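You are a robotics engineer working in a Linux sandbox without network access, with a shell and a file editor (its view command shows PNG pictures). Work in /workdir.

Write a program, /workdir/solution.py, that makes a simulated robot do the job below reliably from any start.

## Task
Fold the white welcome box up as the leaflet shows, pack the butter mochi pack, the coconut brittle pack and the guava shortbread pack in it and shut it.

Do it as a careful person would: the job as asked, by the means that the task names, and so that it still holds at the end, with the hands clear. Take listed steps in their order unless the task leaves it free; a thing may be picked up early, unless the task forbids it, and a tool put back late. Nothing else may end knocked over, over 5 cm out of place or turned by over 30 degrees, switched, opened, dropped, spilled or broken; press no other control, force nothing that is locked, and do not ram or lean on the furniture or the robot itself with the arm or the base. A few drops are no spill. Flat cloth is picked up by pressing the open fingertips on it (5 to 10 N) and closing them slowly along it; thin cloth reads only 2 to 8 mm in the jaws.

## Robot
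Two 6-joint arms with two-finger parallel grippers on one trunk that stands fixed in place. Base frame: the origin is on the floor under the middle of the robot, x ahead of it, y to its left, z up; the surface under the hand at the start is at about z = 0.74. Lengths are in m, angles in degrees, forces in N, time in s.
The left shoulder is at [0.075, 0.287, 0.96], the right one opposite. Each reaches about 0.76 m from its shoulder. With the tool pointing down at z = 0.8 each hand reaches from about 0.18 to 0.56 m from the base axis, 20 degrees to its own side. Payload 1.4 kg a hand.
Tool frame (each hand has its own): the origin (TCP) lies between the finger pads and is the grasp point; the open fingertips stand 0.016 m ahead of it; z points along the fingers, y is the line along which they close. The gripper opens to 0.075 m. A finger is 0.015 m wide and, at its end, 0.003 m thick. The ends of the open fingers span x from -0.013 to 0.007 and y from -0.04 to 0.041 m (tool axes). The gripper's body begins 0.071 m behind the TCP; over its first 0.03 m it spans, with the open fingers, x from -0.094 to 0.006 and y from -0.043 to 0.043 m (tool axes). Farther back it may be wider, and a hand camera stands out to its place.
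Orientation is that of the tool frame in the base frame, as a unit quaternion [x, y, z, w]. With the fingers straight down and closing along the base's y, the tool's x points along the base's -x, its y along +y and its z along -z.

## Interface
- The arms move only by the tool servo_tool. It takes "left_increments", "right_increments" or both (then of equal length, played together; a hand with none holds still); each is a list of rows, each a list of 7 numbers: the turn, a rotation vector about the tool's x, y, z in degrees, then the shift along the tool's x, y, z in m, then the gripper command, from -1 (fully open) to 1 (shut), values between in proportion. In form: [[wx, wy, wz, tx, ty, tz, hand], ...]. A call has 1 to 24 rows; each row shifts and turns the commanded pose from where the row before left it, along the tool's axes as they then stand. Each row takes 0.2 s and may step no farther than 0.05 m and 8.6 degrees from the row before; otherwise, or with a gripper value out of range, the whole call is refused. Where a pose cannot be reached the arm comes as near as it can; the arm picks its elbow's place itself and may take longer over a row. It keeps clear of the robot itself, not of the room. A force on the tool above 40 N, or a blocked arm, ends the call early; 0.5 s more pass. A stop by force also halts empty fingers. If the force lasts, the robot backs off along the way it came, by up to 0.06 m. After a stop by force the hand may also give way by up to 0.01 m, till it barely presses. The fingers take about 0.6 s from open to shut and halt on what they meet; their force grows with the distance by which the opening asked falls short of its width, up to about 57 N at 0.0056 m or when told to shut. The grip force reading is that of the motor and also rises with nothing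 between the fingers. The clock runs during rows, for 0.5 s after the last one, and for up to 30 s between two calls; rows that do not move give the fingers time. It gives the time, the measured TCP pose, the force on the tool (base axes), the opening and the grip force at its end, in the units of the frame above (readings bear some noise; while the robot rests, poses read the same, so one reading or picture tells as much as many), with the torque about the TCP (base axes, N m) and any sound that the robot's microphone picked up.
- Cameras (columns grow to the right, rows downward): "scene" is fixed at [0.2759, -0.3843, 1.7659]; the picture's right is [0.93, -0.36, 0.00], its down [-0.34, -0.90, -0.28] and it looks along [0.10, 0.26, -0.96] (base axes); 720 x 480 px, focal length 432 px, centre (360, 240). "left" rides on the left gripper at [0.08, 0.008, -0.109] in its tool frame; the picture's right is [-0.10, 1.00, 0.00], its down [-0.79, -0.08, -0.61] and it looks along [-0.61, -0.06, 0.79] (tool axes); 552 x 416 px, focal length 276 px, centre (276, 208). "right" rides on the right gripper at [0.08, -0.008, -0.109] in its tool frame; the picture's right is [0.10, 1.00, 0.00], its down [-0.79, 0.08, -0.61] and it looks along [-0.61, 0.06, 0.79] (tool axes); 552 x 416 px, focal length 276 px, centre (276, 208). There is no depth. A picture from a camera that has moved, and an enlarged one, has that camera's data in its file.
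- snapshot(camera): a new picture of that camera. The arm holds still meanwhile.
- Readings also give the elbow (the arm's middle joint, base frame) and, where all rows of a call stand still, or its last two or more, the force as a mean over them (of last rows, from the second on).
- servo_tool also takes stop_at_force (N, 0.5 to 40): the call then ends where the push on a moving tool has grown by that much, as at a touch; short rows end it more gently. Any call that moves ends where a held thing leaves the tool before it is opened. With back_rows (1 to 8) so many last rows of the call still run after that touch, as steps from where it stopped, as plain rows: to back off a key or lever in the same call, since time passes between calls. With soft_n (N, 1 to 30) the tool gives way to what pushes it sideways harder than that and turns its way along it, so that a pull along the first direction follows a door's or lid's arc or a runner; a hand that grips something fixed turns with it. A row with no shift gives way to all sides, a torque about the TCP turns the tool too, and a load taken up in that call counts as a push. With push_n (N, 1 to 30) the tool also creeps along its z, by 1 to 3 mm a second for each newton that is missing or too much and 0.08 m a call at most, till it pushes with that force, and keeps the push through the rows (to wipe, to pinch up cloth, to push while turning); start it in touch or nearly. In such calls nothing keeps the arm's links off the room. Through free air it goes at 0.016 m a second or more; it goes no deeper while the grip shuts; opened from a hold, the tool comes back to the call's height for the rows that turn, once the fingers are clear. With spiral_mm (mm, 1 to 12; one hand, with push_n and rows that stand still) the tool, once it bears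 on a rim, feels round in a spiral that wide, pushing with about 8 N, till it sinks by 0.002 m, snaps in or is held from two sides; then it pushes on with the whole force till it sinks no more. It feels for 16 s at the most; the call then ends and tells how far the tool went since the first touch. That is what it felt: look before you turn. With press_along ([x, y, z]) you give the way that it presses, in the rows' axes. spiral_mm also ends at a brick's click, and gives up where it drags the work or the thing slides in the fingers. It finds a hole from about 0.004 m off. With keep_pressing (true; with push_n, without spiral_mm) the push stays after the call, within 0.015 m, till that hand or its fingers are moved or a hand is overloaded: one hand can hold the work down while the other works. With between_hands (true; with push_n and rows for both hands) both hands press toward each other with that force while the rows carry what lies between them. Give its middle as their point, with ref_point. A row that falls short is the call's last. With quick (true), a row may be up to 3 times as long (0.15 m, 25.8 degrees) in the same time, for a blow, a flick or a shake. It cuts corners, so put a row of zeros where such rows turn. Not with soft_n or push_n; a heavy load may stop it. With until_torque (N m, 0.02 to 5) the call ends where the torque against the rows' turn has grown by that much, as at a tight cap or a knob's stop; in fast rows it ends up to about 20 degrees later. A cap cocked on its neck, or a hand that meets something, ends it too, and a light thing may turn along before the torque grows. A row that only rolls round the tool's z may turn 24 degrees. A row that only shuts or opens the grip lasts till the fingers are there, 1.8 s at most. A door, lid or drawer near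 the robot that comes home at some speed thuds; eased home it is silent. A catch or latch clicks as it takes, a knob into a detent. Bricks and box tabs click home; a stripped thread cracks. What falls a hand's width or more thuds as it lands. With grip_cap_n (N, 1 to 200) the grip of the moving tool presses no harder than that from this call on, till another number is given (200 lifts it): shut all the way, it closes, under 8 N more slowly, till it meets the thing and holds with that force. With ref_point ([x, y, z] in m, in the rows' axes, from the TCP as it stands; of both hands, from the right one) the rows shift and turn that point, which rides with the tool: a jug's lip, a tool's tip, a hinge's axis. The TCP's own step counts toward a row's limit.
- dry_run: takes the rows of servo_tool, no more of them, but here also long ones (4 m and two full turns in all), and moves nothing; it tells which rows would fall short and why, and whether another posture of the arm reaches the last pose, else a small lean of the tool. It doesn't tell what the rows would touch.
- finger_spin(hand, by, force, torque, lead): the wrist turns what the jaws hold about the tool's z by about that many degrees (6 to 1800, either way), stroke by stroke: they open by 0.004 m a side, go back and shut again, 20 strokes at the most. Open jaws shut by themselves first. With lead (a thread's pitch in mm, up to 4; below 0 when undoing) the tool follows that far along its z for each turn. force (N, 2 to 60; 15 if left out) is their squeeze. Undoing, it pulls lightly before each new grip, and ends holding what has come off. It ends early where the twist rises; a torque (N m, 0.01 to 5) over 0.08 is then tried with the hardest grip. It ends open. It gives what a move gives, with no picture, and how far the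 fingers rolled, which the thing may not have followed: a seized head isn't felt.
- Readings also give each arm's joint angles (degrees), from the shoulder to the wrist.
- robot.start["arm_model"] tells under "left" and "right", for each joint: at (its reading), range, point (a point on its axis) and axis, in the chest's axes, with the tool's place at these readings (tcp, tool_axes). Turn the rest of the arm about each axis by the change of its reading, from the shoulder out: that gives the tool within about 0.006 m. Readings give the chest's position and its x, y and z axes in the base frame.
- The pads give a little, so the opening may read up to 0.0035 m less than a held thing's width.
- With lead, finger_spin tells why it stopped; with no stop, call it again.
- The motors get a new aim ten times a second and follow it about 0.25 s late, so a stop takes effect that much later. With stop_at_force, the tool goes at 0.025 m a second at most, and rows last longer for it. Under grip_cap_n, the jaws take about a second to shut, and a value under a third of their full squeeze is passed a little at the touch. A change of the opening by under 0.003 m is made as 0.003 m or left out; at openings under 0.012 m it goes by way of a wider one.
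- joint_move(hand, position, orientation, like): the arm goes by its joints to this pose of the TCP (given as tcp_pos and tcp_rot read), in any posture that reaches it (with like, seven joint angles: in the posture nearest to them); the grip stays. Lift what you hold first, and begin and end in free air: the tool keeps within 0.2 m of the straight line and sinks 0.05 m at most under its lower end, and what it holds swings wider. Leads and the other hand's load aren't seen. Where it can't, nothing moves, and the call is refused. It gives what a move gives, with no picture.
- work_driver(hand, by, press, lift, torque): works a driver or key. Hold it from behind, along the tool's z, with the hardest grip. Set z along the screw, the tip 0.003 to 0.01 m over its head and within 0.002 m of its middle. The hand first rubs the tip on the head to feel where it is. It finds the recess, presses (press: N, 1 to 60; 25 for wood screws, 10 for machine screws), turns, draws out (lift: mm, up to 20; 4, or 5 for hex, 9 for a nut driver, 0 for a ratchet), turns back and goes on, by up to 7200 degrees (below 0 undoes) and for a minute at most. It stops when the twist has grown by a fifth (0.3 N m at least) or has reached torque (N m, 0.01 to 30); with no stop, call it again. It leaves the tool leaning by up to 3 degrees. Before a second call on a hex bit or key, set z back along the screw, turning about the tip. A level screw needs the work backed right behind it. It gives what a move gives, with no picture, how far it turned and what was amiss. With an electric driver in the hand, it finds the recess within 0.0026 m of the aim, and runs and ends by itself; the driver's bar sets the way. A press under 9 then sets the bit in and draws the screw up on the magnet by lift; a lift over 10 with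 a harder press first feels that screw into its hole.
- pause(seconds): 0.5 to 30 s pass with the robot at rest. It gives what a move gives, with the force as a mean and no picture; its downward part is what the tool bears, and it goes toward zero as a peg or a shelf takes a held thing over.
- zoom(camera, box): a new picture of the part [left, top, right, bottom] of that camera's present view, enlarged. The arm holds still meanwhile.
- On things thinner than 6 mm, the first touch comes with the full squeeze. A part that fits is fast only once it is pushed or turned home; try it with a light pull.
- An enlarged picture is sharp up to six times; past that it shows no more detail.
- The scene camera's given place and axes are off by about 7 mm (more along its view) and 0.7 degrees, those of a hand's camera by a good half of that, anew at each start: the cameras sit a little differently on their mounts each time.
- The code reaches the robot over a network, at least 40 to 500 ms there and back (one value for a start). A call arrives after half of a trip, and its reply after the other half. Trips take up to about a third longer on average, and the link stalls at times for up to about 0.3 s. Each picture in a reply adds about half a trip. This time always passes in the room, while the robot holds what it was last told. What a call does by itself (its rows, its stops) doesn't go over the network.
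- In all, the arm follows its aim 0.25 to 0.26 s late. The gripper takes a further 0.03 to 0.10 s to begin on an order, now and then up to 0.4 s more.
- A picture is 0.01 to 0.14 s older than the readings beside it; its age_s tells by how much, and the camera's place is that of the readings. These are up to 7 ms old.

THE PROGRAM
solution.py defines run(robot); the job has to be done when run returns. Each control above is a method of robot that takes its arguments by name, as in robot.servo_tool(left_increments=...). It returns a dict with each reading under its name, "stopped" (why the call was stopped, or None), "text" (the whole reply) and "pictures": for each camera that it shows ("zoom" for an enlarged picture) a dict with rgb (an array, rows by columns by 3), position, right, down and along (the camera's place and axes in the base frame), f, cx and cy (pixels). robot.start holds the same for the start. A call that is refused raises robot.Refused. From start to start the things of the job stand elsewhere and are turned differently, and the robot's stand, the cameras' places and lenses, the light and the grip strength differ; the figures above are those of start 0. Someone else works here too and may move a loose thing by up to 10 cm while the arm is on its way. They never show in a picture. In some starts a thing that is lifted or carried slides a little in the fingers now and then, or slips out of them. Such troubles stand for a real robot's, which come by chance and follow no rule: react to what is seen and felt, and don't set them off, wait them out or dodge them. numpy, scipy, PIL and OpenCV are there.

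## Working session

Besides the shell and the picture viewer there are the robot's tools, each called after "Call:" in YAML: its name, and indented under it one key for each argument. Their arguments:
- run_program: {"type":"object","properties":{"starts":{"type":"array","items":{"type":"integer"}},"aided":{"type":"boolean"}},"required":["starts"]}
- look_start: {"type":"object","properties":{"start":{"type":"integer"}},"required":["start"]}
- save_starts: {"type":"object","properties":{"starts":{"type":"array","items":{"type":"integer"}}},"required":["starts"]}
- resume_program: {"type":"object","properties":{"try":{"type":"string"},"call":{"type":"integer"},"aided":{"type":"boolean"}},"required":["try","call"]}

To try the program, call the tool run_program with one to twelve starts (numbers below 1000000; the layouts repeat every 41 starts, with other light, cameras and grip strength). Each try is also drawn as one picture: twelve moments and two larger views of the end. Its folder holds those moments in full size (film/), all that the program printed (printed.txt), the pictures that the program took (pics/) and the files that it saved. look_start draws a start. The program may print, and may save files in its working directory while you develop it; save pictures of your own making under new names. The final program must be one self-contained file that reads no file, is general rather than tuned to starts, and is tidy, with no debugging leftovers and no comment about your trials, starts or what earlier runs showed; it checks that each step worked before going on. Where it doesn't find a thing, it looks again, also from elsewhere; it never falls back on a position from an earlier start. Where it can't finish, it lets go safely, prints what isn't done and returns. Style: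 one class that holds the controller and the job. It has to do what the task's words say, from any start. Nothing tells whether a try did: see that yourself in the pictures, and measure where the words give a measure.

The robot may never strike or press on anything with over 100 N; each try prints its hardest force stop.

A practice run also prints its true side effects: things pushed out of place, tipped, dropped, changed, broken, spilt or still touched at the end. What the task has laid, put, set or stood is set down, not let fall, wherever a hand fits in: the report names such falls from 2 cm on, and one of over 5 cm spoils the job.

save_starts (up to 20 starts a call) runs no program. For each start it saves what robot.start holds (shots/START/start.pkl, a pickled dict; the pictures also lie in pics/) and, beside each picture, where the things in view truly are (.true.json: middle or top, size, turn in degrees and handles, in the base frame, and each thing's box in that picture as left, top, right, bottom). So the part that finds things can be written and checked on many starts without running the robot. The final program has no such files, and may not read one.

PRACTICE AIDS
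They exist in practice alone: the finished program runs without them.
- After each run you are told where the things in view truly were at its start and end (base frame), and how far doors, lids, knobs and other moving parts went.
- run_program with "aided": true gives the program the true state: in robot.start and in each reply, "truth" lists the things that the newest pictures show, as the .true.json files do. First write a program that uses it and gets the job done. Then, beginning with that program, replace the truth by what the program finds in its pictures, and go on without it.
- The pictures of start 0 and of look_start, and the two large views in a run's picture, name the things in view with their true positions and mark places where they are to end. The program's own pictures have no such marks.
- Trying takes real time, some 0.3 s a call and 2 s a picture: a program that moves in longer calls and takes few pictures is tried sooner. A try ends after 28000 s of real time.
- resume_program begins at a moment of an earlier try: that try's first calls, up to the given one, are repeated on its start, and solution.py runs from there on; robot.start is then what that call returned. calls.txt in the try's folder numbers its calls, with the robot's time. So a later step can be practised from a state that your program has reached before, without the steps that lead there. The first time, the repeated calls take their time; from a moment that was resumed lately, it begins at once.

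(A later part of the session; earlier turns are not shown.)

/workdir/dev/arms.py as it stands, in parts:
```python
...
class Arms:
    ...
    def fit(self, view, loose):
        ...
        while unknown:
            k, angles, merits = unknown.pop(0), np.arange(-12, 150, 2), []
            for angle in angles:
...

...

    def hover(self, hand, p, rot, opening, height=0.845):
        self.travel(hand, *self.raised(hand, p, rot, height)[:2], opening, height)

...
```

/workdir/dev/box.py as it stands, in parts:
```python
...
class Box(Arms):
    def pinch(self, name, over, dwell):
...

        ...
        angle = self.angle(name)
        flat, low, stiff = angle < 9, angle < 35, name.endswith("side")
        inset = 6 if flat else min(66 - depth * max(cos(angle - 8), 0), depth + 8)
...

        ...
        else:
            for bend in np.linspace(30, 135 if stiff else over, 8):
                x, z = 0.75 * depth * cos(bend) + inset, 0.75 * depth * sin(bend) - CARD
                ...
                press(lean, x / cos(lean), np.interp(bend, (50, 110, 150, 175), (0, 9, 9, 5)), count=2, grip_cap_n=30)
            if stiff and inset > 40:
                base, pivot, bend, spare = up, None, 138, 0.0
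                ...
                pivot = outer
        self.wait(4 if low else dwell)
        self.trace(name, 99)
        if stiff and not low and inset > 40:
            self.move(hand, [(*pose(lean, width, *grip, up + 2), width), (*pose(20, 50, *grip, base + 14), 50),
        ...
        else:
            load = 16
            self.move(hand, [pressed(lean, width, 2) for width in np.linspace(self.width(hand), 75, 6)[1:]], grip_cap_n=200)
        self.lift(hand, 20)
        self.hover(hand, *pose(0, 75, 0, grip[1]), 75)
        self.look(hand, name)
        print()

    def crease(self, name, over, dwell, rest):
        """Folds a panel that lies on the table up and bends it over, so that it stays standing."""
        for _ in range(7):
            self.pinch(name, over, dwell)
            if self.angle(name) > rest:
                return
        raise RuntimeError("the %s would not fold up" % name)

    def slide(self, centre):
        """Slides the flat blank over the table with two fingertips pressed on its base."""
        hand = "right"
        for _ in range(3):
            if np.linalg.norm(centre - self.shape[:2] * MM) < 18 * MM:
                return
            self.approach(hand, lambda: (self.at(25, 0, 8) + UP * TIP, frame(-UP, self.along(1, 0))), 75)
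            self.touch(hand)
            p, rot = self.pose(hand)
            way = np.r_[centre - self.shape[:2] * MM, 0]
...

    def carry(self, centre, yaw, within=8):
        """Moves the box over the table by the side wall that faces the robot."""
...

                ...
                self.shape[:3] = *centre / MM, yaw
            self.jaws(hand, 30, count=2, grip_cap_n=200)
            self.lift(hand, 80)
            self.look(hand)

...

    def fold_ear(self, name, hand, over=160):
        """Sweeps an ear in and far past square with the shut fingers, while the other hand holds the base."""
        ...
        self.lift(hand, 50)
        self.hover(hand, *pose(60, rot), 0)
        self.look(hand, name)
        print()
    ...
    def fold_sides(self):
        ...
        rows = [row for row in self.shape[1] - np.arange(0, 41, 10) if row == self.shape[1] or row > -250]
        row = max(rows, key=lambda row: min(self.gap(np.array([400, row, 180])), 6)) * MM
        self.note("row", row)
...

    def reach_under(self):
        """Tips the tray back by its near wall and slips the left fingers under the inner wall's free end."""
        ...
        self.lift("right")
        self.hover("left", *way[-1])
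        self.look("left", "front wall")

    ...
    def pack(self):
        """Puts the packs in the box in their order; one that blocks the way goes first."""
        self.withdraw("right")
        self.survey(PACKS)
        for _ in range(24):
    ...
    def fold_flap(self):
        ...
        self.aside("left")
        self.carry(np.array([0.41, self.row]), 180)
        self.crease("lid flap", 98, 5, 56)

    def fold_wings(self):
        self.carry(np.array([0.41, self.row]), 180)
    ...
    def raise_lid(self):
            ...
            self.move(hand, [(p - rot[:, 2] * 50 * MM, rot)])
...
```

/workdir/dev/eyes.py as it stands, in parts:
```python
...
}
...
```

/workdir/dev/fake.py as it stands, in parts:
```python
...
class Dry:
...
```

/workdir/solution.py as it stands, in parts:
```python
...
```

View /workdir/pics/t.png

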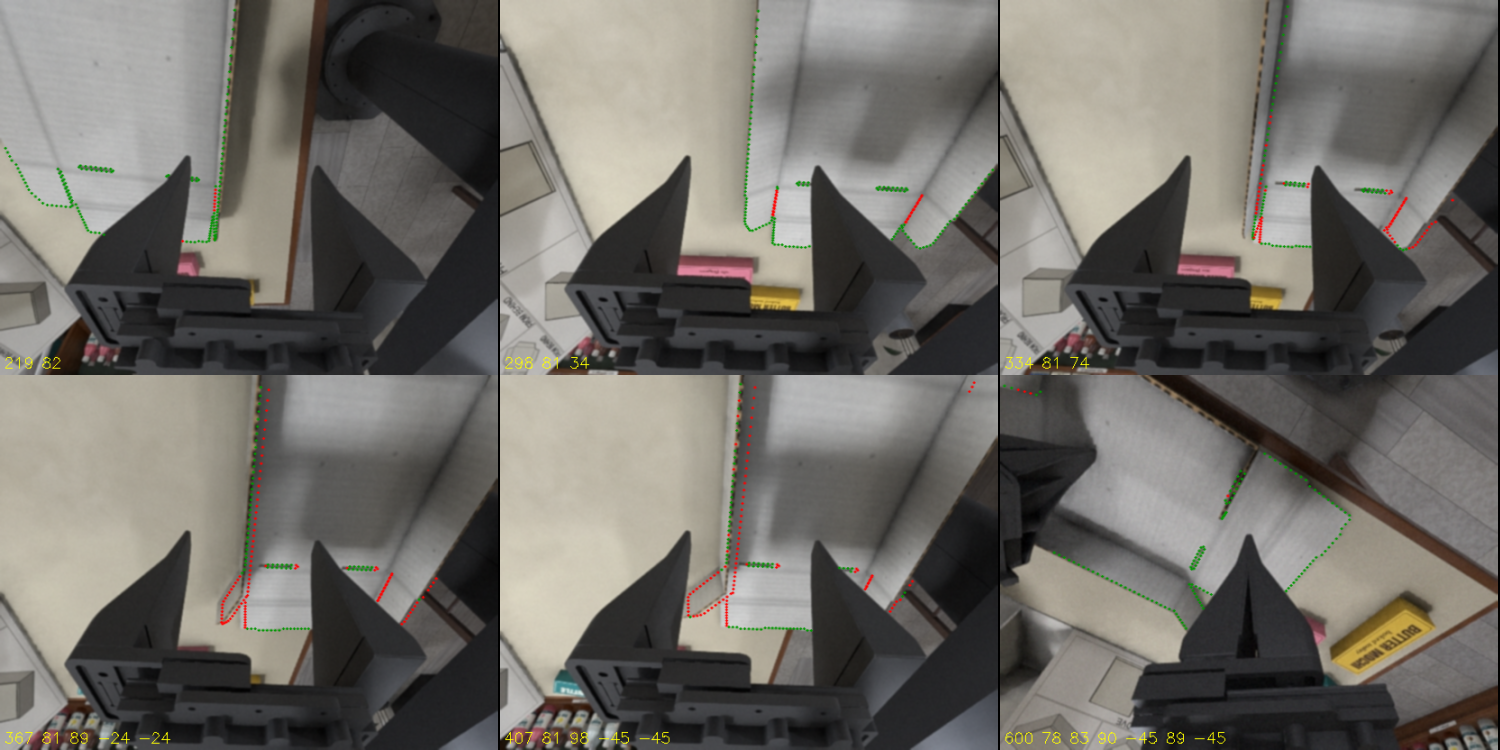

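```bash
cd /workdir/dev; python - <<'E'
s=open('arms.py').read()
s=s.replace("np.arange(-12, 150, 2), []","np.arange(-60 if PANELS[unknown[0] + 1].endswith(\"ear\") else -6, 140, 2), []")
s=s.replace('''            k, angles, merits = unknown.pop(0), np.arange(-60 if PANELS[unknown[0] + 1].endswith("ear") else -6, 140, 2), []''','''            k, merits = unknown.pop(0), []
            angles = np.arange(-60 if PANELS[k + 1].endswith("ear") else -4, 140, 2)''')
s=s.replace('''    def hover(self''','''    def measure(self, hand, y, *names):
        """Looks down on the box from over this y of its own, and finds the angles of these creases."""
        x = np.clip(np.mean([CREASES[name][1][0] for name in names]), -20, 65)
        self.hover(hand, self.at(x, y, 215), frame(-UP, self.along(1, 0)), 75)
        self.look(hand, *names)

    def hover(self''')
open('arms.py','w').write(s)

s=open('box.py').read()
i,j=s.index("            if stiff and inset > 40:"),s.index("        self.wait(4 if low else dwell)")
s=s[:i]+s[j:]
i,j=s.index("        if stiff and not low and inset > 40:"),s.index("    def slide(self")
s=s[:i]+'''        load = 16
        self.move(hand, [pressed(lean, width, 2) for width in np.linspace(self.width(hand), 75, 6)[1:]], grip_cap_n=200)
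        self.lift(hand, 20)
        self.measure(hand, min(point[1], 250), name)
        print()

    def crease(self, name, x, over, dwell, rest):
        """With the box at this x, folds a panel up from the desk and bends it over, so that it stays standing."""
        for attempt in range(7):
            self.station(x, 25 if attempt else 10)
            self.pinch(name, over, dwell)
            if self.angle(name) > rest:
                return
        raise RuntimeError("the %s would not fold up" % name)

    def station(self, x, within=10):
        """Brings the box to this x in its row, square to the robot as soon as it has a wall to be moved by."""
        centre = np.array([x, self.row])
        if self.angle("right side") > 55:
            self.carry(centre, 180, within)
        else:
            self.slide(centre, max(within, 18))

'''+s[j:]
s=s.replace('flat, low, stiff = angle < 9, angle < 35, name.endswith("side")','flat, low = angle < 9, angle < 35').replace("np.linspace(30, 135 if stiff else over, 8)","np.linspace(30, over, 8)")
s=s.replace("def slide(self, centre):","def slide(self, centre, within):").replace("self.shape[:2] * MM) < 18 * MM:","self.shape[:2] * MM) < within * MM:")
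s=s.replace("def carry(self, centre, yaw, within=8):","def carry(self, centre, yaw, within):")
s=s.replace('''            self.jaws(hand, 30, count=2, grip_cap_n=200)
            self.lift(hand, 80)
            self.look(hand)''','''            self.jaws(hand, 30, count=2, grip_cap_n=200)
            self.lift(hand, 50)
            self.measure(hand, 0, "right side")''')
s=s.replace('''    def fold_ear(self''','''    def bend_over(self, name, over):
        """Pushes a standing side over and down with the shut right fingers, so that it springs back to square."""
        hand, first, depth = "right", min(self.angle(name), 90), CREASES[name][3]

        def pose(angle, rot, clear=0.0):
            hinge, out, _, normal = self.panel(name, angle)
            radius, points = depth - np.interp(angle, (70, 135), (18, 9)), finger_points() @ rot.T
            points = points[points @ out < (depth + 1 - radius) * MM + max(0, np.min(points @ out))]
            tip = hinge + (self.along(0, 1) * 50 + out * radius - normal * (CARD / 2 + clear)) * MM
            return tip - normal * np.max(points @ normal) - rot[:, 2] * TIP, rot

        angles = np.linspace(first, 135, 5)[1:]
        rot = self.apart(hand, lambda rot: [pose(first, rot, 9)] + [pose(a, rot) for a in angles], 10)
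        self.approach(hand, lambda: pose(first, rot, 9), 0)
        self.follow(hand, [pose(a, rot) for a in angles], name)
        for angle, push in np.linspace((135, 8), (over, 22), 6)[1:]:
            normal = self.panel(name, angle)[3]
            self.move(hand, [self.bearing(hand, *pose(angle, rot), normal * [push + 4, push + 4, push])], count=2)
            self.trace(name, angle)
        self.wait(4)
        self.move(hand, [pose(a, rot, 4) for a in (135, 110, 92)], count=2)
        self.lift(hand)
        self.measure(hand, 80, name, *(ear for ear in CREASES if CREASES[ear][0] == name))
        print()

    def fold_ear(self''')
s=s.replace('''        self.hover(hand, *pose(60, rot), 0)
        self.look(hand, name)''','''        self.measure(hand, 1.7 * end, name)''')
i,j=s.index("        row = max(rows, key"),s.index("    def reach_under(self)")
s=s[:i]+'''        self.row = max(rows, key=lambda row: min(self.gap(np.array([400, row, 180])), 6)) * MM
        self.note("row", self.row)
        self.crease("right side", min(0.45, self.shape[0] * MM), 135, 4, 62)
        self.crease("left side", 0.40, 135, 4, 62)

    def square_sides(self):
        """Bends both sides far over, while the left hand holds the base, so that they stand square."""
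        self.station(0.415)
        self.withdraw("right")
        self.hold("left", 0, -40, 26)
        for name in ("right side", "left side"):
            for over in (156, 161, 166):
                self.bend_over(name, over)
                if self.angle(name) > 87:
                    break
            else:
                raise RuntimeError("the %s would not stand square" % name)

    def fold_ears(self):
        for end, holder, pusher, y in (("back", "left", "right", -40), ("front", "right", "left", 40)):
            if end == "front":
                self.withdraw(pusher)
                self.hold(holder, 0, y)
            for name in ("right %s ear" % end, "left %s ear" % end):
                self.measure(pusher, 1.7 * CREASES[name][1][1], name)
                for _ in range(4):
                    self.fold_ear(name, pusher)
                    if self.angle(name) > 78:
                        break
                else:
                    raise RuntimeError("the %s would not fold in" % name)
        self.withdraw("right")

'''+s[j:]
s=s.replace('''        self.hover("left", *way[-1])
        self.look("left", "front wall")''','''        self.measure("left", -170, "front wall")''')
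s=s.replace('''        self.carry(np.array([0.41, self.row]), 180)
        self.crease("lid flap", 98, 5, 56)''','''        self.crease("lid flap", 0.41, 98, 5, 56)''')
s=s.replace('''        self.carry(np.array([0.41, self.row]), 180)
        self.crease("left lid wing", 174, 0.5, 87)
        self.carry(np.array([0.44, self.row]), 180)
        self.crease("right lid wing", 174, 0.5, 87)''','''        self.crease("left lid wing", 0.41, 174, 0.5, 87)
        self.crease("right lid wing", 0.44, 174, 0.5, 87)''')
s=s.replace('''            self.hover(hand, *pose(30, lean), 36, 0.94)
            self.look(hand, "back wall")''','''            self.measure(hand, 230, "back wall")''')
s=s.replace('''        self.look("left", "lid")
''','''        self.measure("left", -60, "lid")
''')
s=s.replace('''        self.withdraw("right")
        self.survey(PACKS)''','''        self.station(0.43, 15)
        self.park("right")
        self.survey(PACKS)''')
open('box.py','w').write(s)
s=open('fake.py').read()
s=s.replace('''{n:92 if "ear" in n else''','''{n:(92 if s.at_ear else -30) if "ear" in n else''').replace("    def view(s,hand): pass","    def view(s,hand): pass\n    at_ear=False\n    def fold_ear(s,*a): s.at_ear=True; super().fold_ear(*a); s.at_ear=False")
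open('fake.py','w').write(s)
s=open('t_dry.py').read().replace("j.fold_sides,","j.fold_sides,j.square_sides,"); open('t_dry.py','w').write(s)
s=open('../solution.py').read().replace("s.fold_sides,","s.fold_sides,s.square_sides,"); open('../solution.py','w').write(s)
E
(python t_dry.py 5 18 1 9 > /tmp/a.txt 2>&1 &  python t_dry.py 6 19 0 15 > /tmp/b.txt 2>&1; wait); cat /tmp/a.txt /tmp/b.txt | sed 's/[bcg] \(left\|right\) \[[^|]*| //g' | cut -c1-400
```

```text
== 5 [ 519. -190.  170.]
fold_sides 205 2s; !! right call 218 row 6 of 7 margin -5.2 [18. 19. 72. 88. 90. 18.] [ 0.3 -0.2  1. ] ['lift', 'withdraw', 'square_sides', '<module>']
square_sides 263 2s; fold_ears 354 3s; reach_under 375 3s; roll_front 407 4s; seat 419 4s; pack 522 10s; fold_flap 587 10s; fold_wings 745 12s; raise_lid 771 12s; swing_lid 785 13s; shut_lid 807 13s; 
== 18 [ 485. -260.  156.]
fold_sides 193 2s; !! right call 206 row 6 of 7 margin 0.2 [ 7. 15. 77. 88. 90.  7.] [ 0.3 -0.3  1. ] ['lift', 'withdraw', 'square_sides', '<module>']
square_sides 251 2s; !! left call 323 row 3 of 7 margin -2.0 [37. 89. 14. 32. 82. 50.] [ 0.6 -0.2  0.8] ['travel', 'approach', 'fold_ear', 'fold_ear', 'fold_ears']
!! left call 323 row 4 of 7 margin -5.1 [37. 92.  8. 34. 82. 50.] [ 0.6 -0.2  0.8] ['travel', 'approach', 'fold_ear', 'fold_ear', 'fold_ears']
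!! left call 324 row 0 of 9 margin -32.5 [37. 95.  2. 41. 82. 50.] [ 0.6 -0.2  0.8] ['travel', 'approach', 'fold_ear', 'fold_ear', 'fold_ears']
!! left call 325 row 0 of 9 margin -460.0 [ 37. 118.   2.  88.  81.  49.] [ 0.6 -0.2  0.8] ['travel', 'approach', 'fold_ear', 'fold_ear', 'fold_ears']
!! left call 326 row 0 of 24 margin -14.8 [ 37. 118.   2.  88.  81.  49.] [0.3 0.  0.6] ['follow', 'fold_ear', 'fold_ear', 'fold_ears', '<module>']
!! left call 327 row 0 of 24 margin -14.7 [ 37. 118.   2.  88.  81.  49.] [0.3 0.  0.6] ['follow', 'fold_ear', 'fold_ear', 'fold_ears', '<module>']
!! left call 328 row 0 of 24 margin -14.9 [ 37. 118.   2.  88.  81.  49.] [0.3 0.  0.6] ['follow', 'fold_ear', 'fold_ear', 'fold_ears', '<module>']
!! left call 329 row 0 of 24 margin -14.4 [ 37. 118.   2.  88.  81.  49.] [0.3 0.  0.6] ['follow', 'fold_ear', 'fold_ear', 'fold_ears', '<module>']
!! left call 330 row 0 of 24 margin -14.5 [ 38. 118.   2.  88.  81.  49.] [0.3 0.  0.6] ['follow', 'fold_ear', 'fold_ear', 'fold_ears', '<module>']
!! left call 331 row 0 of 24 margin -14.7 [ 38. 118.   2.  88.  81.  49.] [0.3 0.  0.6] ['follow', 'fold_ear', 'fold_ear', 'fold_ears', '<module>']
!! left call 332 row 0 of 24 margin -14.4 [ 38. 118.   2.  88.  81.  50.] [0.3 0.  0.6] ['follow', 'fold_ear', 'fold_ear', 'fold_ears', '<module>']
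!! left call 333 row 0 of 24 margin -14.2 [ 39. 118.   2.  88.  81.  50.] [0.3 0.  0.6] ['follow', 'fold_ear', 'fold_ear', 'fold_ears', '<module>']
!! left call 334 row 0 of 24 margin -14.3 [ 39. 118.   2.  88.  81.  50.] [0.3 0.  0.6] ['follow', 'fold_ear', 'fold_ear', 'fold_ears', '<module>']
!! left call 335 row 0 of 24 margin -14.3 [ 39. 118.   2.  88.  81.  51.] [0.3 0.  0.6] ['follow', 'fold_ear', 'fold_ear', 'fold_ears', '<module>']
!! left call 336 row 0 of 12 margin -37.3 [ 40. 118.   2.  88.  81.  51.] [0.3 0.  0.6] ['fold_ear', 'fold_ear', 'fold_ears', '<module>']
!! left call 337 row 0 of 6 margin -1.0 [ 40. 118.   2.  88.  81.  51.] [0.3 0.  0.6] ['lift', 'fold_ear', 'fold_ear', 'fold_ears', '<module>']
!! left call 337 row 1 of 6 margin -2.0 [ 40. 118.   2.  88.  81.  51.] [0.3 0.  0.6] ['lift', 'fold_ear', 'fold_ear', 'fold_ears', '<module>']
!! left call 337 row 2 of 6 margin -5.0 [ 40. 118.   2.  88.  81.  51.] [0.3 0.  0.6] ['lift', 'fold_ear', 'fold_ear', 'fold_ears', '<module>']
!! left call 338 row 0 of 21 margin -31.9 [ 40. 118.   2.  88.  80.  51.] [0.3 0.  0.6] ['travel', 'hover', 'measure', 'fold_ear', 'fold_ear']
!! left call 339 row 0 of 21 margin -31.9 [ 40. 118.   2.  88.  80.  50.] [0.3 0.  0.6] ['travel', 'hover', 'measure', 'fold_ear', 'fold_ear']
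!! left call 340 row 0 of 21 margin -31.9 [ 40. 118.   2.  88.  80.  50.] [0.3 0.  0.6] ['travel', 'hover', 'measure', 'fold_ear', 'fold_ear']
fold_ears 342 5s; !! left call 343 row 0 of 24 margin -31.8 [ 40. 118.   2.  88.  80.  50.] [0.3 0.  0.6] ['travel', 'hover', 'reach_under', '<module>']
!! left call 344 row 0 of 24 margin -31.8 [ 40. 118.   2.  88.  80.  49.] [0.3 0.  0.6] ['travel', 'hover', 'reach_under', '<module>']
!! left call 345 row 0 of 24 margin -31.8 [ 40. 118.   2.  88.  80.  49.] [0.3 0.  0.6] ['travel', 'hover', 'reach_under', '<module>']
!! left call 354 row 0 of 24 margin -31.7 [ 40. 118.   2.  88.  79.  48.] [0.3 0.  0.6] ['travel', 'reach_under', '<module>']
!! left call 355 row 0 of 24 margin -31.7 [ 39. 118.   2.  88.  79.  48.] [0.3 0.  0.6] ['travel', 'reach_under', '<module>']
!! left call 356 row 0 of 24 margin -31.7 [ 39. 118.   2.  88.  79.  47.] [0.3 0.  0.6] ['travel', 'reach_under', '<module>']
!! left call 357 row 0 of 21 margin -14.4 [ 39. 118.   2.  88.  78.  46.] [0.3 0.  0.6] ['follow', 'reach_under', '<module>']
!! left call 358 row 0 of 24 margin -13.5 [ 39. 118.   2.  88.  77.  46.] [0.3 0.  0.6] ['follow', 'reach_under', '<module>']
!! left call 360 row 0 of 23 margin -13.7 [ 38. 118.   2.  88.  76.  45.] [0.3 0.  0.6] ['follow', 'reach_under', '<module>']
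!! left call 361 row 0 of 24 margin -13.2 [ 38. 118.   2.  88.  76.  45.] [0.3 0.  0.6] ['follow', 'reach_under', '<module>']
!! left call 362 row 0 of 24 margin -12.8 [ 39. 118.   2.  88.  75.  44.] [0.3 0.  0.6] ['follow', 'reach_under', '<module>']
!! left call 363 row 0 of 24 margin -12.7 [ 39. 118.   2.  88.  75.  44.] [0.3 0.  0.6] ['follow', 'reach_under', '<module>']
!! left call 364 row 0 of 12 margin -32.4 [ 38. 118.   2.  88.  74.  43.] [0.3 0.  0.6] ['reach_under', '<module>']
!! left call 367 row 0 of 18 margin -34.6 [ 38. 118.   2.  88.  73.  43.] [0.3 0.  0.6] ['travel', 'hover', 'measure', 'reach_under', '<module>']
!! left call 368 row 0 of 18 margin -34.5 [ 38. 118.   2.  88.  73.  42.] [0.3 0.  0.6] ['travel', 'hover', 'measure', 'reach_under', '<module>']
!! left call 369 row 0 of 18 margin -34.5 [ 38. 118.   2.  88.  73.  42.] [0.3 0.  0.6] ['travel', 'hover', 'measure', 'reach_under', '<module>']
reach_under 369 6s; !! left call 377 row 0 of 24 margin -34.5 [ 38. 118.   2.  88.  73.  41.] [0.3 0.  0.6] ['travel', 'hover', 'approach', 'roll_front', '<module>']
!! left call 378 row 0 of 24 margin -34.4 [ 38. 118.   2.  88.  73.  41.] [0.3 0.  0.6] ['travel', 'hover', 'approach', 'roll_front', '<module>']
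!! left call 379 row 0 of 24 margin -34.4 [ 38. 118.   2.  88.  73.  40.] [0.3 0.  0.6] ['travel', 'hover', 'approach', 'roll_front', '<module>']
!! left call 380 row 0 of 24 margin -34.4 [ 38. 118.   2.  88.  72.  40.] [0.3 0.  0.6] ['travel', 'approach', 'roll_front', '<module>']
!! left call 381 row 0 of 24 margin -34.3 [ 38. 118.   2.  88.  72.  39.] [0.3 0.  0.6] ['travel', 'approach', 'roll_front', '<module>']
!! left call 382 row 0 of 24 margin -34.3 [ 38. 118.   2.  88.  72.  39.] [0.3 0.  0.6] ['travel', 'approach', 'roll_front', '<module>']
!! left call 383 row 0 of 24 margin -15.6 [ 38. 118.   2.  88.  72.  39.] [0.3 0.  0.6] ['follow', 'approach', 'roll_front', '<module>']
!! left call 384 row 0 of 24 margin -15.9 [ 38. 118.   2.  88.  72.  38.] [0.3 0.  0.6] ['follow', 'approach', 'roll_front', '<module>']
!! left call 385 row 0 of 24 margin -16.1 [ 38. 118.   2.  88.  72.  38.] [0.3 0.  0.6] ['follow', 'approach', 'roll_front', '<module>']
!! left call 386 row 0 of 23 margin -16.4 [ 38. 118.   2.  88.  72.  38.] [0.3 0.  0.6] ['follow', 'approach', 'roll_front', '<module>']
!! left call 387 row 0 of 24 margin -15.9 [ 38. 118.   2.  88.  72.  38.] [0.3 0.  0.6] ['follow', 'roll_front', '<module>']
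!! left call 388 row 0 of 24 margin -15.1 [ 38. 118.   2.  88.  73.  38.] [0.3 0.  0.6] ['follow', 'roll_front', '<module>']
!! left call 389 row 0 of 24 margin -15.3 [ 39. 118.   2.  88.  73.  38.] [0.3 0.  0.6] ['follow', 'roll_front', '<module>']
!! left call 390 row 0 of 24 margin -14.9 [ 39. 118.   2.  88.  73.  38.] [0.3 0.  0.6] ['follow', 'roll_front', '<module>']
!! left call 391 row 0 of 24 margin -15.1 [ 40. 118.   2.  88.  74.  39.] [0.3 0.  0.6] ['follow', 'roll_front', '<module>']
!! left call 392 row 0 of 24 margin -15.1 [ 40. 118.   2.  88.  74.  39.] [0.3 0.  0.6] ['follow', 'roll_front', '<module>']
!! left call 393 row 0 of 24 margin -14.9 [ 40. 118.   2.  88.  74.  39.] [0.3 0.  0.6] ['follow', 'roll_front', '<module>']
!! left call 394 row 0 of 24 margin -15.7 [ 41. 118.   2.  88.  75.  40.] [0.3 0.  0.6] ['follow', 'roll_front', '<module>']
!! left call 395 row 0 of 24 margin -15.1 [ 41. 118.   2.  88.  75.  41.] [0.3 0.  0.6] ['follow', 'roll_front', '<module>']
!! left call 396 row 0 of 24 margin -15.4 [ 42. 118.   2.  88.  76.  41.] [0.3 0.  0.6] ['follow', 'roll_front', '<module>']
!! left call 397 row 0 of 24 margin -15.1 [ 42. 118.   2.  88.  77.  42.] [0.3 0.  0.6] ['follow', 'roll_front', '<module>']
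!! left call 398 row 0 of 24 margin -14.8 [ 43. 118.   2.  88.  78.  43.] [0.3 0.  0.6] ['follow', 'roll_front', '<module>']
!! left call 399 row 0 of 6 margin 0.0 [ 43. 118.   2.  88.  78.  43.] [0.3 0.  0.6] ['jaws', 'roll_front', '<module>']
!! left call 399 row 1 of 6 margin 0.0 [ 43. 118.   2.  88.  78.  43.] [0.3 0.  0.6] ['jaws', 'roll_front', '<module>']
!! left call 399 row 2 of 6 margin 0.0 [ 43. 118.   2.  88.  78.  43.] [0.3 0.  0.6] ['jaws', 'roll_front', '<module>']
!! left call 399 row 3 of 6 margin 0.0 [ 43. 118.   2.  88.  78.  43.] [0.3 0.  0.6] ['jaws', 'roll_front', '<module>']
!! left call 399 row 4 of 6 margin 0.0 [ 43. 118.   2.  88.  78.  43.] [0.3 0.  0.6] ['jaws', 'roll_front', '<module>']
!! left call 399 row 5 of 6 margin 0.0 [ 43. 118.   2.  88.  78.  43.] [0.3 0.  0.6] ['jaws', 'roll_front', '<module>']
!! left call 400 row 0 of 6 margin 0.0 [ 43. 118.   2.  88.  78.  43.] [0.3 0.  0.6] ['jaws', 'roll_front', '<module>']
!! left call 400 row 1 of 6 margin 0.0 [ 43. 118.   2.  88.  78.  43.] [0.3 0.  0.6] ['jaws', 'roll_front', '<module>']
!! left call 400 row 2 of 6 margin 0.0 [ 43. 118.   2.  88.  78.  43.] [0.3 0.  0.6] ['jaws', 'roll_front', '<module>']
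!! left call 400 row 3 of 6 margin 0.0 [ 43. 118.   2.  88.  78.  43.] [0.3 0.  0.6] ['jaws', 'roll_front', '<module>']
!! left call 400 row 4 of 6 margin 0.0 [ 43. 118.   2.  88.  78.  43.] [0.3 0.  0.6] ['jaws', 'roll_front', '<module>']
!! left call 400 row 5 of 6 margin 0.0 [ 43. 118.   2.  88.  78.  43.] [0.3 0.  0.6] ['jaws', 'roll_front', '<module>']
!! left call 401 row 0 of 1 margin 1.0 [ 43. 117.   5.  86.  78.  43.] [0.3 0.  0.6] ['shift', 'roll_front', '<module>']
!! left call 402 row 0 of 3 margin 1.0 [ 43. 117.   5.  86.  78.  43.] [0.3 0.  0.6] ['jaws', 'roll_front', '<module>']
!! left call 402 row 1 of 3 margin 1.0 [ 43. 117.   5.  86.  78.  43.] [0.3 0.  0.6] ['jaws', 'roll_front', '<module>']
!! left call 402 row 2 of 3 margin 1.0 [ 43. 117.   5.  86.  78.  43.] [0.3 0.  0.6] ['jaws', 'roll_front', '<module>']
!! left call 403 row 0 of 6 margin 0.8 [ 43. 117.   4.  87.  78.  43.] [0.3 0.  0.6] ['lift', 'roll_front', '<module>']
!! left call 403 row 1 of 6 margin 0.4 [ 43. 118.   3.  87.  78.  43.] [0.3 0.  0.6] ['lift', 'roll_front', '<module>']
!! left call 403 row 2 of 6 margin -2.0 [ 43. 118.   2.  88.  78.  43.] [0.3 0.  0.6] ['lift', 'roll_front', '<module>']
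!! left call 403 row 3 of 6 margin -5.0 [ 43. 118.   2.  88.  78.  43.] [0.3 0.  0.6] ['lift', 'roll_front', '<module>']
roll_front 403 8s; !! left call 404 row 0 of 7 margin -1.0 [ 43. 118.   2.  88.  78.  43.] [0.3 0.  0.6] ['lift', 'withdraw', 'seat', 'seat', '<module>']
!! left call 404 row 1 of 7 margin -2.0 [ 43. 118.   2.  88.  78.  43.] [0.3 0.  0.6] ['lift', 'withdraw', 'seat', 'seat', '<module>']
!! left call 404 row 2 of 7 margin -5.0 [ 43. 118.   2.  88.  78.  43.] [0.3 0.  0.6] ['lift', 'withdraw', 'seat', 'seat', '<module>']
!! left call 405 row 0 of 21 margin -31.4 [ 43. 118.   2.  88.  78.  43.] [0.3 0.  0.6] ['travel', 'withdraw', 'seat', 'seat', '<module>']
!! left call 406 row 0 of 21 margin -31.4 [ 43. 118.   2.  88.  77.  42.] [0.3 0.  0.6] ['travel', 'withdraw', 'seat', 'seat', '<module>']
!! left call 407 row 0 of 21 margin -31.4 [ 43. 118.   2.  88.  77.  42.] [0.3 0.  0.6] ['travel', 'withdraw', 'seat', 'seat', '<module>']
seat 417 9s; !! left call 431 row 0 of 19 margin -31.3 [ 43. 118.   2.  88.  77.  41.] [0.3 0.  0.6] ['travel', 'hover', 'survey', 'pack', '<module>']
!! left call 432 row 0 of 19 margin -31.3 [ 43. 118.   2.  88.  77.  41.] [0.3 0.  0.6] ['travel', 'hover', 'survey', 'pack', '<module>']
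!! left call 433 row 0 of 19 margin -31.3 [ 43. 118.   2.  88.  77.  40.] [0.3 0.  0.6] ['travel', 'hover', 'survey', 'pack', '<module>']
!! left call 434 row 0 of 24 margin -31.2 [ 43. 118.   2.  88.  76.  40.] [0.3 0.  0.6] ['travel', 'park', 'survey', 'pack', '<module>']
!! left call 435 row 0 of 24 margin -31.2 [ 43. 118.   2.  88.  76.  39.] [0.3 0.  0.6] ['travel', 'park', 'survey', 'pack', '<module>']
!! left call 436 row 0 of 24 margin -31.2 [ 42. 118.   2.  88.  76.  39.] [0.3 0.  0.6] ['travel', 'park', 'survey', 'pack', '<module>']
!! left call 437 row 0 of 24 margin -35.0 [ 42. 118.   2.  88.  76.  38.] [0.3 0.  0.6] ['travel', 'park', 'aside', 'pack', '<module>']
!! left call 438 row 0 of 24 margin -35.0 [ 42. 118.   2.  88.  75.  38.] [0.3 0.  0.6] ['travel', 'park', 'aside', 'pack', '<module>']
!! left call 439 row 0 of 24 margin -35.0 [ 42. 118.   2.  88.  75.  37.] [0.3 0.  0.6] ['travel', 'park', 'aside', 'pack', '<module>']
!! left call 460 row 0 of 24 margin -34.9 [ 42. 118.   2.  88.  75.  37.] [0.3 0.  0.6] ['travel', 'hover', 'pack', '<module>']
!! left call 461 row 0 of 23 margin -34.9 [ 42. 118.   2.  88.  75.  36.] [0.3 0.  0.6] ['travel', 'hover', 'pack', '<module>']
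!! left call 462 row 0 of 23 margin -34.8 [ 42. 118.   2.  88.  75.  35.] [0.3 0.  0.6] ['travel', 'hover', 'pack', '<module>']
!! left call 463 row 0 of 23 margin -34.8 [ 42. 118.   2.  88.  74.  35.] [0.3 0.  0.6] ['travel', 'transfer', 'transfer', 'pack', '<module>']
!! left call 464 row 0 of 24 margin -34.6 [ 42. 118.   2.  88.  74.  34.] [0.3 0.  0.6] ['travel', 'transfer', 'transfer', 'pack', '<module>']
!! left call 465 row 0 of 24 margin -34.6 [ 42. 118.   2.  88.  74.  34.] [0.3 0.  0.6] ['travel', 'transfer', 'transfer', 'pack', '<module>']
!! left call 466 row 0 of 24 margin -12.5 [ 41. 118.   2.  88.  75.  33.] [0.3 0.  0.6] ['follow', 'transfer', 'transfer', 'pack', '<module>']
!! left call 467 row 0 of 24 margin -12.2 [ 41. 118.   2.  88.  76.  32.] [0.3 0.  0.6] ['follow', 'transfer', 'transfer', 'pack', '<module>']
!! left call 468 row 0 of 24 margin -12.4 [ 40. 118.   2.  88.  77.  30.] [0.3 0.  0.6] ['follow', 'transfer', 'transfer', 'pack', '<module>']
!! left call 469 row 0 of 24 margin -12.2 [ 40. 118.   2.  88.  79.  29.] [0.3 0.  0.6] ['follow', 'transfer', 'transfer', 'pack', '<module>']
!! left call 470 row 0 of 8 margin 0.0 [ 40. 118.   2.  88.  79.  29.] [0.3 0.  0.6] ['transfer', 'transfer', 'pack', '<module>']
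!! left call 470 row 1 of 8 margin 0.0 [ 40. 118.   2.  88.  79.  29.] [0.3 0.  0.6] ['transfer', 'transfer', 'pack', '<module>']
!! left call 470 row 2 of 8 margin 0.0 [ 40. 118.   2.  88.  79.  29.] [0.3 0.  0.6] ['transfer', 'transfer', 'pack', '<module>']
!! left call 470 row 3 of 8 margin 0.0 [ 40. 118.   2.  88.  79.  29.] [0.3 0.  0.6] ['transfer', 'transfer', 'pack', '<module>']
< truncated lines 114-717 >
...r', 'pack', '<module>']
!! left call 826 row 0 of 24 margin -14.7 [ 20. 118.   2.  88.  66. -31.] [0.4 0.1 0.6] ['follow', 'transfer', 'transfer', 'pack', '<module>']
!! left call 827 row 0 of 8 margin 0.0 [ 20. 118.   2.  88.  66. -31.] [0.4 0.1 0.6] ['transfer', 'transfer', 'pack', '<module>']
!! left call 827 row 1 of 8 margin 0.0 [ 20. 118.   2.  88.  66. -31.] [0.4 0.1 0.6] ['transfer', 'transfer', 'pack', '<module>']
!! left call 827 row 2 of 8 margin 0.0 [ 20. 118.   2.  88.  66. -31.] [0.4 0.1 0.6] ['transfer', 'transfer', 'pack', '<module>']
!! left call 827 row 3 of 8 margin 0.0 [ 20. 118.   2.  88.  66. -31.] [0.4 0.1 0.6] ['transfer', 'transfer', 'pack', '<module>']
!! left call 827 row 4 of 8 margin 0.0 [ 20. 118.   2.  88.  66. -31.] [0.4 0.1 0.6] ['transfer', 'transfer', 'pack', '<module>']
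!! left call 827 row 5 of 8 margin 0.0 [ 20. 118.   2.  88.  66. -31.] [0.4 0.1 0.6] ['transfer', 'transfer', 'pack', '<module>']
!! left call 827 row 6 of 8 margin 0.0 [ 20. 118.   2.  88.  66. -31.] [0.4 0.1 0.6] ['transfer', 'transfer', 'pack', '<module>']
!! left call 827 row 7 of 8 margin 0.0 [ 20. 118.   2.  88.  66. -31.] [0.4 0.1 0.6] ['transfer', 'transfer', 'pack', '<module>']
!! left call 828 row 0 of 24 margin -17.6 [ 20. 118.   2.  88.  66. -30.] [0.4 0.1 0.6] ['transfer', 'transfer', 'pack', '<module>']
!! left call 829 row 0 of 4 margin 0.0 [ 20. 118.   2.  88.  66. -30.] [0.4 0.1 0.6] ['jaws', 'transfer', 'transfer', 'pack', '<module>']
!! left call 829 row 1 of 4 margin 0.0 [ 20. 118.   2.  88.  66. -30.] [0.4 0.1 0.6] ['jaws', 'transfer', 'transfer', 'pack', '<module>']
!! left call 829 row 2 of 4 margin 0.0 [ 20. 118.   2.  88.  66. -30.] [0.4 0.1 0.6] ['jaws', 'transfer', 'transfer', 'pack', '<module>']
!! left call 829 row 3 of 4 margin 0.0 [ 20. 118.   2.  88.  66. -30.] [0.4 0.1 0.6] ['jaws', 'transfer', 'transfer', 'pack', '<module>']
!! left call 830 row 0 of 7 margin -1.0 [ 20. 118.   2.  88.  66. -30.] [0.4 0.1 0.6] ['lift', 'transfer', 'transfer', 'pack', '<module>']
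!! left call 830 row 1 of 7 margin -2.0 [ 20. 118.   2.  88.  66. -30.] [0.4 0.1 0.6] ['lift', 'transfer', 'transfer', 'pack', '<module>']
!! left call 830 row 2 of 7 margin -5.0 [ 20. 118.   2.  88.  66. -30.] [0.4 0.1 0.6] ['lift', 'transfer', 'transfer', 'pack', '<module>']
!! left call 831 row 0 of 14 margin -31.7 [ 20. 118.   2.  88.  66. -31.] [0.4 0.1 0.6] ['travel', 'hover', 'transfer', 'transfer', 'pack']
!! left call 832 row 0 of 14 margin -31.7 [ 20. 118.   2.  88.  65. -31.] [0.4 0.1 0.6] ['travel', 'hover', 'transfer', 'transfer', 'pack']
!! left call 833 row 0 of 14 margin -31.7 [ 20. 118.   2.  88.  65. -32.] [0.4 0.1 0.6] ['travel', 'hover', 'transfer', 'transfer', 'pack']
!! left call 834 row 0 of 23 margin -31.7 [ 19. 118.   2.  88.  65. -32.] [0.4 0.1 0.6] ['travel', 'hover', 'pack', '<module>']
!! left call 835 row 0 of 23 margin -31.8 [ 19. 118.   2.  88.  65. -33.] [0.4 0.1 0.6] ['travel', 'hover', 'pack', '<module>']
!! left call 836 row 0 of 23 margin -31.8 [ 19. 118.   2.  88.  65. -33.] [0.4 0.1 0.6] ['travel', 'hover', 'pack', '<module>']
!! left call 837 row 0 of 23 margin -31.8 [ 19. 118.   2.  88.  65. -34.] [0.4 0.1 0.6] ['travel', 'transfer', 'transfer', 'pack', '<module>']
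!! left call 838 row 0 of 23 margin -31.8 [ 19. 118.   2.  88.  64. -34.] [0.4 0.1 0.6] ['travel', 'transfer', 'transfer', 'pack', '<module>']
!! left call 839 row 0 of 23 margin -31.8 [ 19. 118.   2.  88.  64. -34.] [0.4 0.1 0.6] ['travel', 'transfer', 'transfer', 'pack', '<module>']
!! left call 840 row 0 of 24 margin -14.4 [ 19. 118.   2.  88.  64. -34.] [0.4 0.1 0.6] ['follow', 'transfer', 'transfer', 'pack', '<module>']
!! left call 841 row 0 of 24 margin -14.5 [ 19. 118.   2.  88.  64. -33.] [0.4 0.1 0.6] ['follow', 'transfer', 'transfer', 'pack', '<module>']
!! left call 842 row 0 of 24 margin -14.3 [ 19. 118.   2.  88.  64. -33.] [0.4 0.1 0.6] ['follow', 'transfer', 'transfer', 'pack', '<module>']
!! left call 843 row 0 of 24 margin -14.7 [ 19. 118.   2.  88.  64. -32.] [0.4 0.1 0.6] ['follow', 'transfer', 'transfer', 'pack', '<module>']
!! left call 844 row 0 of 8 margin 0.0 [ 19. 118.   2.  88.  64. -32.] [0.4 0.1 0.6] ['transfer', 'transfer', 'pack', '<module>']
!! left call 844 row 1 of 8 margin 0.0 [ 19. 118.   2.  88.  64. -32.] [0.4 0.1 0.6] ['transfer', 'transfer', 'pack', '<module>']
!! left call 844 row 2 of 8 margin 0.0 [ 19. 118.   2.  88.  64. -32.] [0.4 0.1 0.6] ['transfer', 'transfer', 'pack', '<module>']
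!! left call 844 row 3 of 8 margin 0.0 [ 19. 118.   2.  88.  64. -32.] [0.4 0.1 0.6] ['transfer', 'transfer', 'pack', '<module>']
!! left call 844 row 4 of 8 margin 0.0 [ 19. 118.   2.  88.  64. -32.] [0.4 0.1 0.6] ['transfer', 'transfer', 'pack', '<module>']
!! left call 844 row 5 of 8 margin 0.0 [ 19. 118.   2.  88.  64. -32.] [0.4 0.1 0.6] ['transfer', 'transfer', 'pack', '<module>']
!! left call 844 row 6 of 8 margin 0.0 [ 19. 118.   2.  88.  64. -32.] [0.4 0.1 0.6] ['transfer', 'transfer', 'pack', '<module>']
!! left call 844 row 7 of 8 margin 0.0 [ 19. 118.   2.  88.  64. -32.] [0.4 0.1 0.6] ['transfer', 'transfer', 'pack', '<module>']
!! left call 845 row 0 of 24 margin -18.3 [ 19. 118.   2.  88.  64. -31.] [0.4 0.1 0.6] ['transfer', 'transfer', 'pack', '<module>']
!! left call 846 row 0 of 4 margin 0.0 [ 19. 118.   2.  88.  64. -31.] [0.4 0.1 0.6] ['jaws', 'transfer', 'transfer', 'pack', '<module>']
!! left call 846 row 1 of 4 margin 0.0 [ 19. 118.   2.  88.  64. -31.] [0.4 0.1 0.6] ['jaws', 'transfer', 'transfer', 'pack', '<module>']
!! left call 846 row 2 of 4 margin 0.0 [ 19. 118.   2.  88.  64. -31.] [0.4 0.1 0.6] ['jaws', 'transfer', 'transfer', 'pack', '<module>']
!! left call 846 row 3 of 4 margin 0.0 [ 19. 118.   2.  88.  64. -31.] [0.4 0.1 0.6] ['jaws', 'transfer', 'transfer', 'pack', '<module>']
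!! left call 847 row 0 of 7 margin -1.0 [ 19. 118.   2.  88.  64. -31.] [0.4 0.1 0.6] ['lift', 'transfer', 'transfer', 'pack', '<module>']
!! left call 847 row 1 of 7 margin -2.0 [ 19. 118.   2.  88.  64. -31.] [0.4 0.1 0.6] ['lift', 'transfer', 'transfer', 'pack', '<module>']
!! left call 847 row 2 of 7 margin -5.0 [ 19. 118.   2.  88.  64. -31.] [0.4 0.1 0.6] ['lift', 'transfer', 'transfer', 'pack', '<module>']
!! left call 848 row 0 of 14 margin -31.6 [ 19. 118.   2.  88.  64. -32.] [0.4 0.1 0.6] ['travel', 'hover', 'transfer', 'transfer', 'pack']
!! left call 849 row 0 of 14 margin -31.6 [ 19. 118.   2.  88.  64. -32.] [0.4 0.1 0.6] ['travel', 'hover', 'transfer', 'transfer', 'pack']
!! left call 850 row 0 of 14 margin -31.6 [ 19. 118.   2.  88.  63. -33.] [0.4 0.1 0.6] ['travel', 'hover', 'transfer', 'transfer', 'pack']
FAIL the coconut brittle pack and the guava shortbread pack could not be packed
pack 850 251s; !! left call 851 row 0 of 24 margin -31.6 [ 19. 118.   2.  88.  63. -33.] [0.4 0.1 0.6] ['travel', 'park', 'aside', 'fold_flap', '<module>']
!! left call 852 row 0 of 24 margin -31.6 [ 19. 118.   2.  88.  63. -34.] [0.4 0.1 0.6] ['travel', 'park', 'aside', 'fold_flap', '<module>']
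!! left call 853 row 0 of 24 margin -31.6 [ 19. 118.   2.  88.  63. -34.] [0.4 0.1 0.6] ['travel', 'park', 'aside', 'fold_flap', '<module>']
fold_flap 918 252s; fold_wings 1076 254s; !! left call 1077 row 0 of 24 margin -31.6 [ 19. 118.   2.  88.  63. -35.] [0.4 0.1 0.6] ['travel', 'hover', 'approach', 'steady', 'raise_lid']
!! left call 1078 row 0 of 24 margin -31.6 [ 19. 118.   2.  88.  63. -36.] [0.4 0.1 0.6] ['travel', 'hover', 'approach', 'steady', 'raise_lid']
!! left call 1079 row 0 of 24 margin -31.7 [ 19. 118.   2.  88.  62. -36.] [0.4 0.1 0.6] ['travel', 'hover', 'approach', 'steady', 'raise_lid']
!! left call 1080 row 0 of 24 margin -31.7 [ 19. 118.   2.  88.  62. -37.] [0.4 0.1 0.6] ['travel', 'approach', 'steady', 'raise_lid', '<module>']
!! left call 1081 row 0 of 24 margin -31.7 [ 19. 118.   2.  88.  62. -37.] [0.4 0.1 0.6] ['travel', 'approach', 'steady', 'raise_lid', '<module>']
!! left call 1082 row 0 of 20 margin -31.7 [ 18. 118.   2.  88.  62. -38.] [0.4 0.1 0.6] ['travel', 'approach', 'steady', 'raise_lid', '<module>']
!! left call 1083 row 0 of 24 margin -10.0 [ 19. 118.   2.  88.  61. -36.] [0.4 0.1 0.6] ['follow', 'approach', 'steady', 'raise_lid', '<module>']
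!! left call 1084 row 0 of 24 margin -10.2 [ 19. 118.   2.  88.  60. -34.] [0.4 0.1 0.6] ['follow', 'approach', 'steady', 'raise_lid', '<module>']
!! left call 1085 row 0 of 24 margin -10.2 [ 19. 118.   2.  88.  59. -32.] [0.4 0.1 0.6] ['follow', 'approach', 'steady', 'raise_lid', '<module>']
!! left call 1086 row 0 of 24 margin -10.2 [ 19. 118.   2.  88.  58. -29.] [0.4 0.1 0.6] ['follow', 'approach', 'steady', 'raise_lid', '<module>']
!! left call 1087 row 0 of 21 margin -10.6 [ 19. 118.   2.  88.  57. -27.] [0.4 0.1 0.6] ['follow', 'steady', 'raise_lid', '<module>']
!! left call 1088 row 0 of 23 margin -10.6 [ 20. 118.   2.  88.  56. -25.] [0.4 0.1 0.6] ['follow', 'steady', 'raise_lid', '<module>']
raise_lid 1106 255s; swing_lid 1120 255s; !! left call 1121 row 0 of 4 margin -1.0 [ 20. 118.   2.  88.  56. -25.] [0.4 0.1 0.6] ['shut_lid', '<module>']
!! left call 1121 row 1 of 4 margin -2.0 [ 20. 118.   2.  88.  56. -25.] [0.4 0.1 0.6] ['shut_lid', '<module>']
!! left call 1121 row 2 of 4 margin -1.2 [ 18. 109.  14.  86.  57. -27.] [0.4 0.1 0.6] ['shut_lid', '<module>']
!! left call 1121 row 3 of 4 margin -7.1 [ 16. 110.   7.  88.  58. -29.] [0.4 0.1 0.6] ['shut_lid', '<module>']
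!! left call 1122 row 0 of 22 margin -79.2 [ 16. 118.   2.  88.  57. -30.] [0.4 0.1 0.7] ['travel', 'shut_lid', '<module>']
!! left call 1123 row 0 of 24 margin -34.6 [ 15. 118.   2.  88.  57. -30.] [0.4 0.1 0.6] ['travel', 'shut_lid', '<module>']
!! left call 1124 row 0 of 24 margin -34.6 [ 15. 118.   2.  88.  57. -31.] [0.4 0.1 0.6] ['travel', 'shut_lid', '<module>']
!! left call 1125 row 0 of 24 margin -12.1 [ 16. 118.   2.  88.  56. -29.] [0.4 0.1 0.6] ['follow', 'shut_lid', '<module>']
!! left call 1126 row 0 of 24 margin -12.4 [ 16. 118.   2.  88.  56. -27.] [0.4 0.1 0.6] ['follow', 'shut_lid', '<module>']
!! left call 1127 row 0 of 24 margin -12.9 [ 17. 118.   2.  88.  56. -25.] [0.4 0.1 0.6] ['follow', 'shut_lid', '<module>']
!! left call 1133 row 0 of 24 margin -12.7 [ 18. 118.   2.  88.  56. -22.] [0.4 0.1 0.6] ['follow', 'shut_lid', '<module>']
!! left call 1134 row 0 of 24 margin -12.9 [ 18. 118.   2.  88.  55. -20.] [0.4 0.1 0.6] ['follow', 'shut_lid', '<module>']
!! left call 1135 row 0 of 24 margin -12.8 [ 19. 118.   2.  88.  55. -18.] [0.4 0.1 0.6] ['follow', 'shut_lid', '<module>']
!! left call 1136 row 0 of 24 margin -12.9 [ 19. 118.   2.  88.  55. -16.] [0.4 0.1 0.6] ['follow', 'shut_lid', '<module>']
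!! left call 1137 row 0 of 24 margin -13.0 [ 20. 118.   2.  88.  54. -14.] [0.4 0.1 0.6] ['follow', 'shut_lid', '<module>']
!! left call 1138 row 0 of 24 margin -13.1 [ 21. 118.   2.  88.  54. -12.] [0.4 0.1 0.6] ['follow', 'shut_lid', '<module>']
!! left call 1139 row 0 of 24 margin -13.9 [ 21. 118.   2.  88.  54. -10.] [0.4 0.1 0.6] ['follow', 'shut_lid', '<module>']
!! left call 1140 row 0 of 24 margin -14.5 [ 22. 118.   2.  88.  55.  -7.] [0.4 0.1 0.6] ['follow', 'shut_lid', '<module>']
!! left call 1141 row 0 of 24 margin -15.4 [ 23. 118.   2.  88.  55.  -5.] [0.4 0.1 0.6] ['follow', 'shut_lid', '<module>']
!! left call 1142 row 0 of 24 margin -15.9 [ 24. 118.   2.  88.  56.  -2.] [0.4 0.1 0.6] ['follow', 'shut_lid', '<module>']
!! left call 1143 row 0 of 7 margin -1.0 [ 24. 118.   2.  88.  56.  -2.] [0.3 0.1 0.6] ['lift', 'shut_lid', '<module>']
!! left call 1143 row 1 of 7 margin -2.0 [ 24. 118.   2.  88.  56.  -2.] [0.3 0.1 0.6] ['lift', 'shut_lid', '<module>']
!! left call 1143 row 2 of 7 margin -5.0 [ 24. 118.   2.  88.  56.  -2.] [0.3 0.1 0.6] ['lift', 'shut_lid', '<module>']
!! left call 1147 row 0 of 20 margin -32.4 [ 24. 118.   2.  88.  56.  -3.] [0.3 0.1 0.6] ['travel', 'hover', 'measure', 'shut_lid', '<module>']
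!! left call 1148 row 0 of 20 margin -32.4 [ 23. 118.   2.  88.  56.  -4.] [0.3 0.1 0.6] ['travel', 'hover', 'measure', 'shut_lid', '<module>']
!! left call 1149 row 0 of 20 margin -32.4 [ 23. 118.   2.  88.  56.  -4.] [0.4 0.1 0.6] ['travel', 'hover', 'measure', 'shut_lid', '<module>']
shut_lid 1149 256s; 
== 1 [462. -87. 145.]
fold_sides 205 2s; !! right call 218 row 6 of 7 margin -20.2 [27. 25. 63. 88. 90. 27.] [ 0.3 -0.1  1. ] ['lift', 'withdraw', 'square_sides', '<module>']
square_sides 262 3s; fold_ears 353 3s; reach_under 374 4s; roll_front 406 4s; seat 418 4s; pack 517 9s; fold_flap 582 10s; fold_wings 740 12s; raise_lid 766 12s; swing_lid 780 12s; shut_lid 802 12s; 
== 9 [ 467. -248.  146.]
fold_sides 124 1s; !! right call 137 row 6 of 7 margin 0.1 [ 9. 16. 77. 88. 90.  9.] [ 0.3 -0.2  1. ] ['lift', 'withdraw', 'square_sides', '<module>']
square_sides 182 2s; !! left call 254 row 4 of 7 margin -1.0 [37. 89. 14. 33. 82. 49.] [ 0.6 -0.1  0.8] ['travel', 'approach', 'fold_ear', 'fold_ear', 'fold_ears']
!! left call 254 row 5 of 7 margin -1.8 [37. 90. 14. 32. 82. 49.] [ 0.6 -0.1  0.8] ['travel', 'approach', 'fold_ear', 'fold_ear', 'fold_ears']
!! left call 254 row 6 of 7 margin -2.5 [37. 91. 14. 32. 82. 49.] [ 0.6 -0.1  0.8] ['travel', 'approach', 'fold_ear', 'fold_ear', 'fold_ears']
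fold_ears 269 3s; reach_under 290 3s; roll_front 322 4s; seat 334 4s; pack 437 9s; fold_flap 502 10s; fold_wings 660 12s; raise_lid 686 12s; swing_lid 700 12s; shut_lid 722 12s; 
== 6 [ 404. -141.  162.]
fold_sides 124 1s; !! right call 137 row 6 of 7 margin -16.0 [25. 24. 65. 88. 90. 25.] [ 0.3 -0.1  1. ] ['lift', 'withdraw', 'square_sides', '<module>']
square_sides 182 2s; fold_ears 273 3s; reach_under 294 3s; roll_front 326 3s; seat 338 3s; pack 437 8s; fold_flap 502 9s; fold_wings 660 10s; raise_lid 686 11s; swing_lid 700 11s; shut_lid 722 11s; 
== 19 [424. -77. 195.]
fold_sides 125 1s; !! right call 138 row 5 of 7 margin -9.2 [34. 31. 59. 88. 90. 34.] [ 0.3 -0.1  1. ] ['lift', 'withdraw', 'square_sides', '<module>']
square_sides 182 2s; fold_ears 273 3s; reach_under 294 3s; roll_front 326 3s; seat 338 3s; pack 422 8s; fold_flap 487 9s; fold_wings 646 11s; raise_lid 672 11s; swing_lid 686 11s; shut_lid 708 11s; 
== 0 [ 503. -211.  170.]
fold_sides 205 2s; !! right call 218 row 6 of 7 margin -1.8 [13. 17. 75. 88. 90. 13.] [ 0.3 -0.2  1. ] ['lift', 'withdraw', 'square_sides', '<module>']
square_sides 263 3s; fold_ears 354 4s; reach_under 375 4s; roll_front 407 4s; seat 419 5s; pack 521 10s; fold_flap 586 11s; fold_wings 744 13s; raise_lid 770 13s; swing_lid 784 13s; shut_lid 806 13s; 
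== 15 [ 379. -133.  186.]
fold_sides 205 2s; !! right call 218 row 6 of 7 margin -12.8 [24. 22. 67. 88. 90. 24.] [ 0.3 -0.2  1. ] ['lift', 'withdraw', 'square_sides', '<module>']
square_sides 263 2s; fold_ears 354 3s; reach_under 375 3s; roll_front 407 4s; seat 419 4s; pack 518 9s; fold_flap 583 9s; fold_wings 741 11s; raise_lid 767 11s; swing_lid 781 11s; shut_lid 803 11s; 
```

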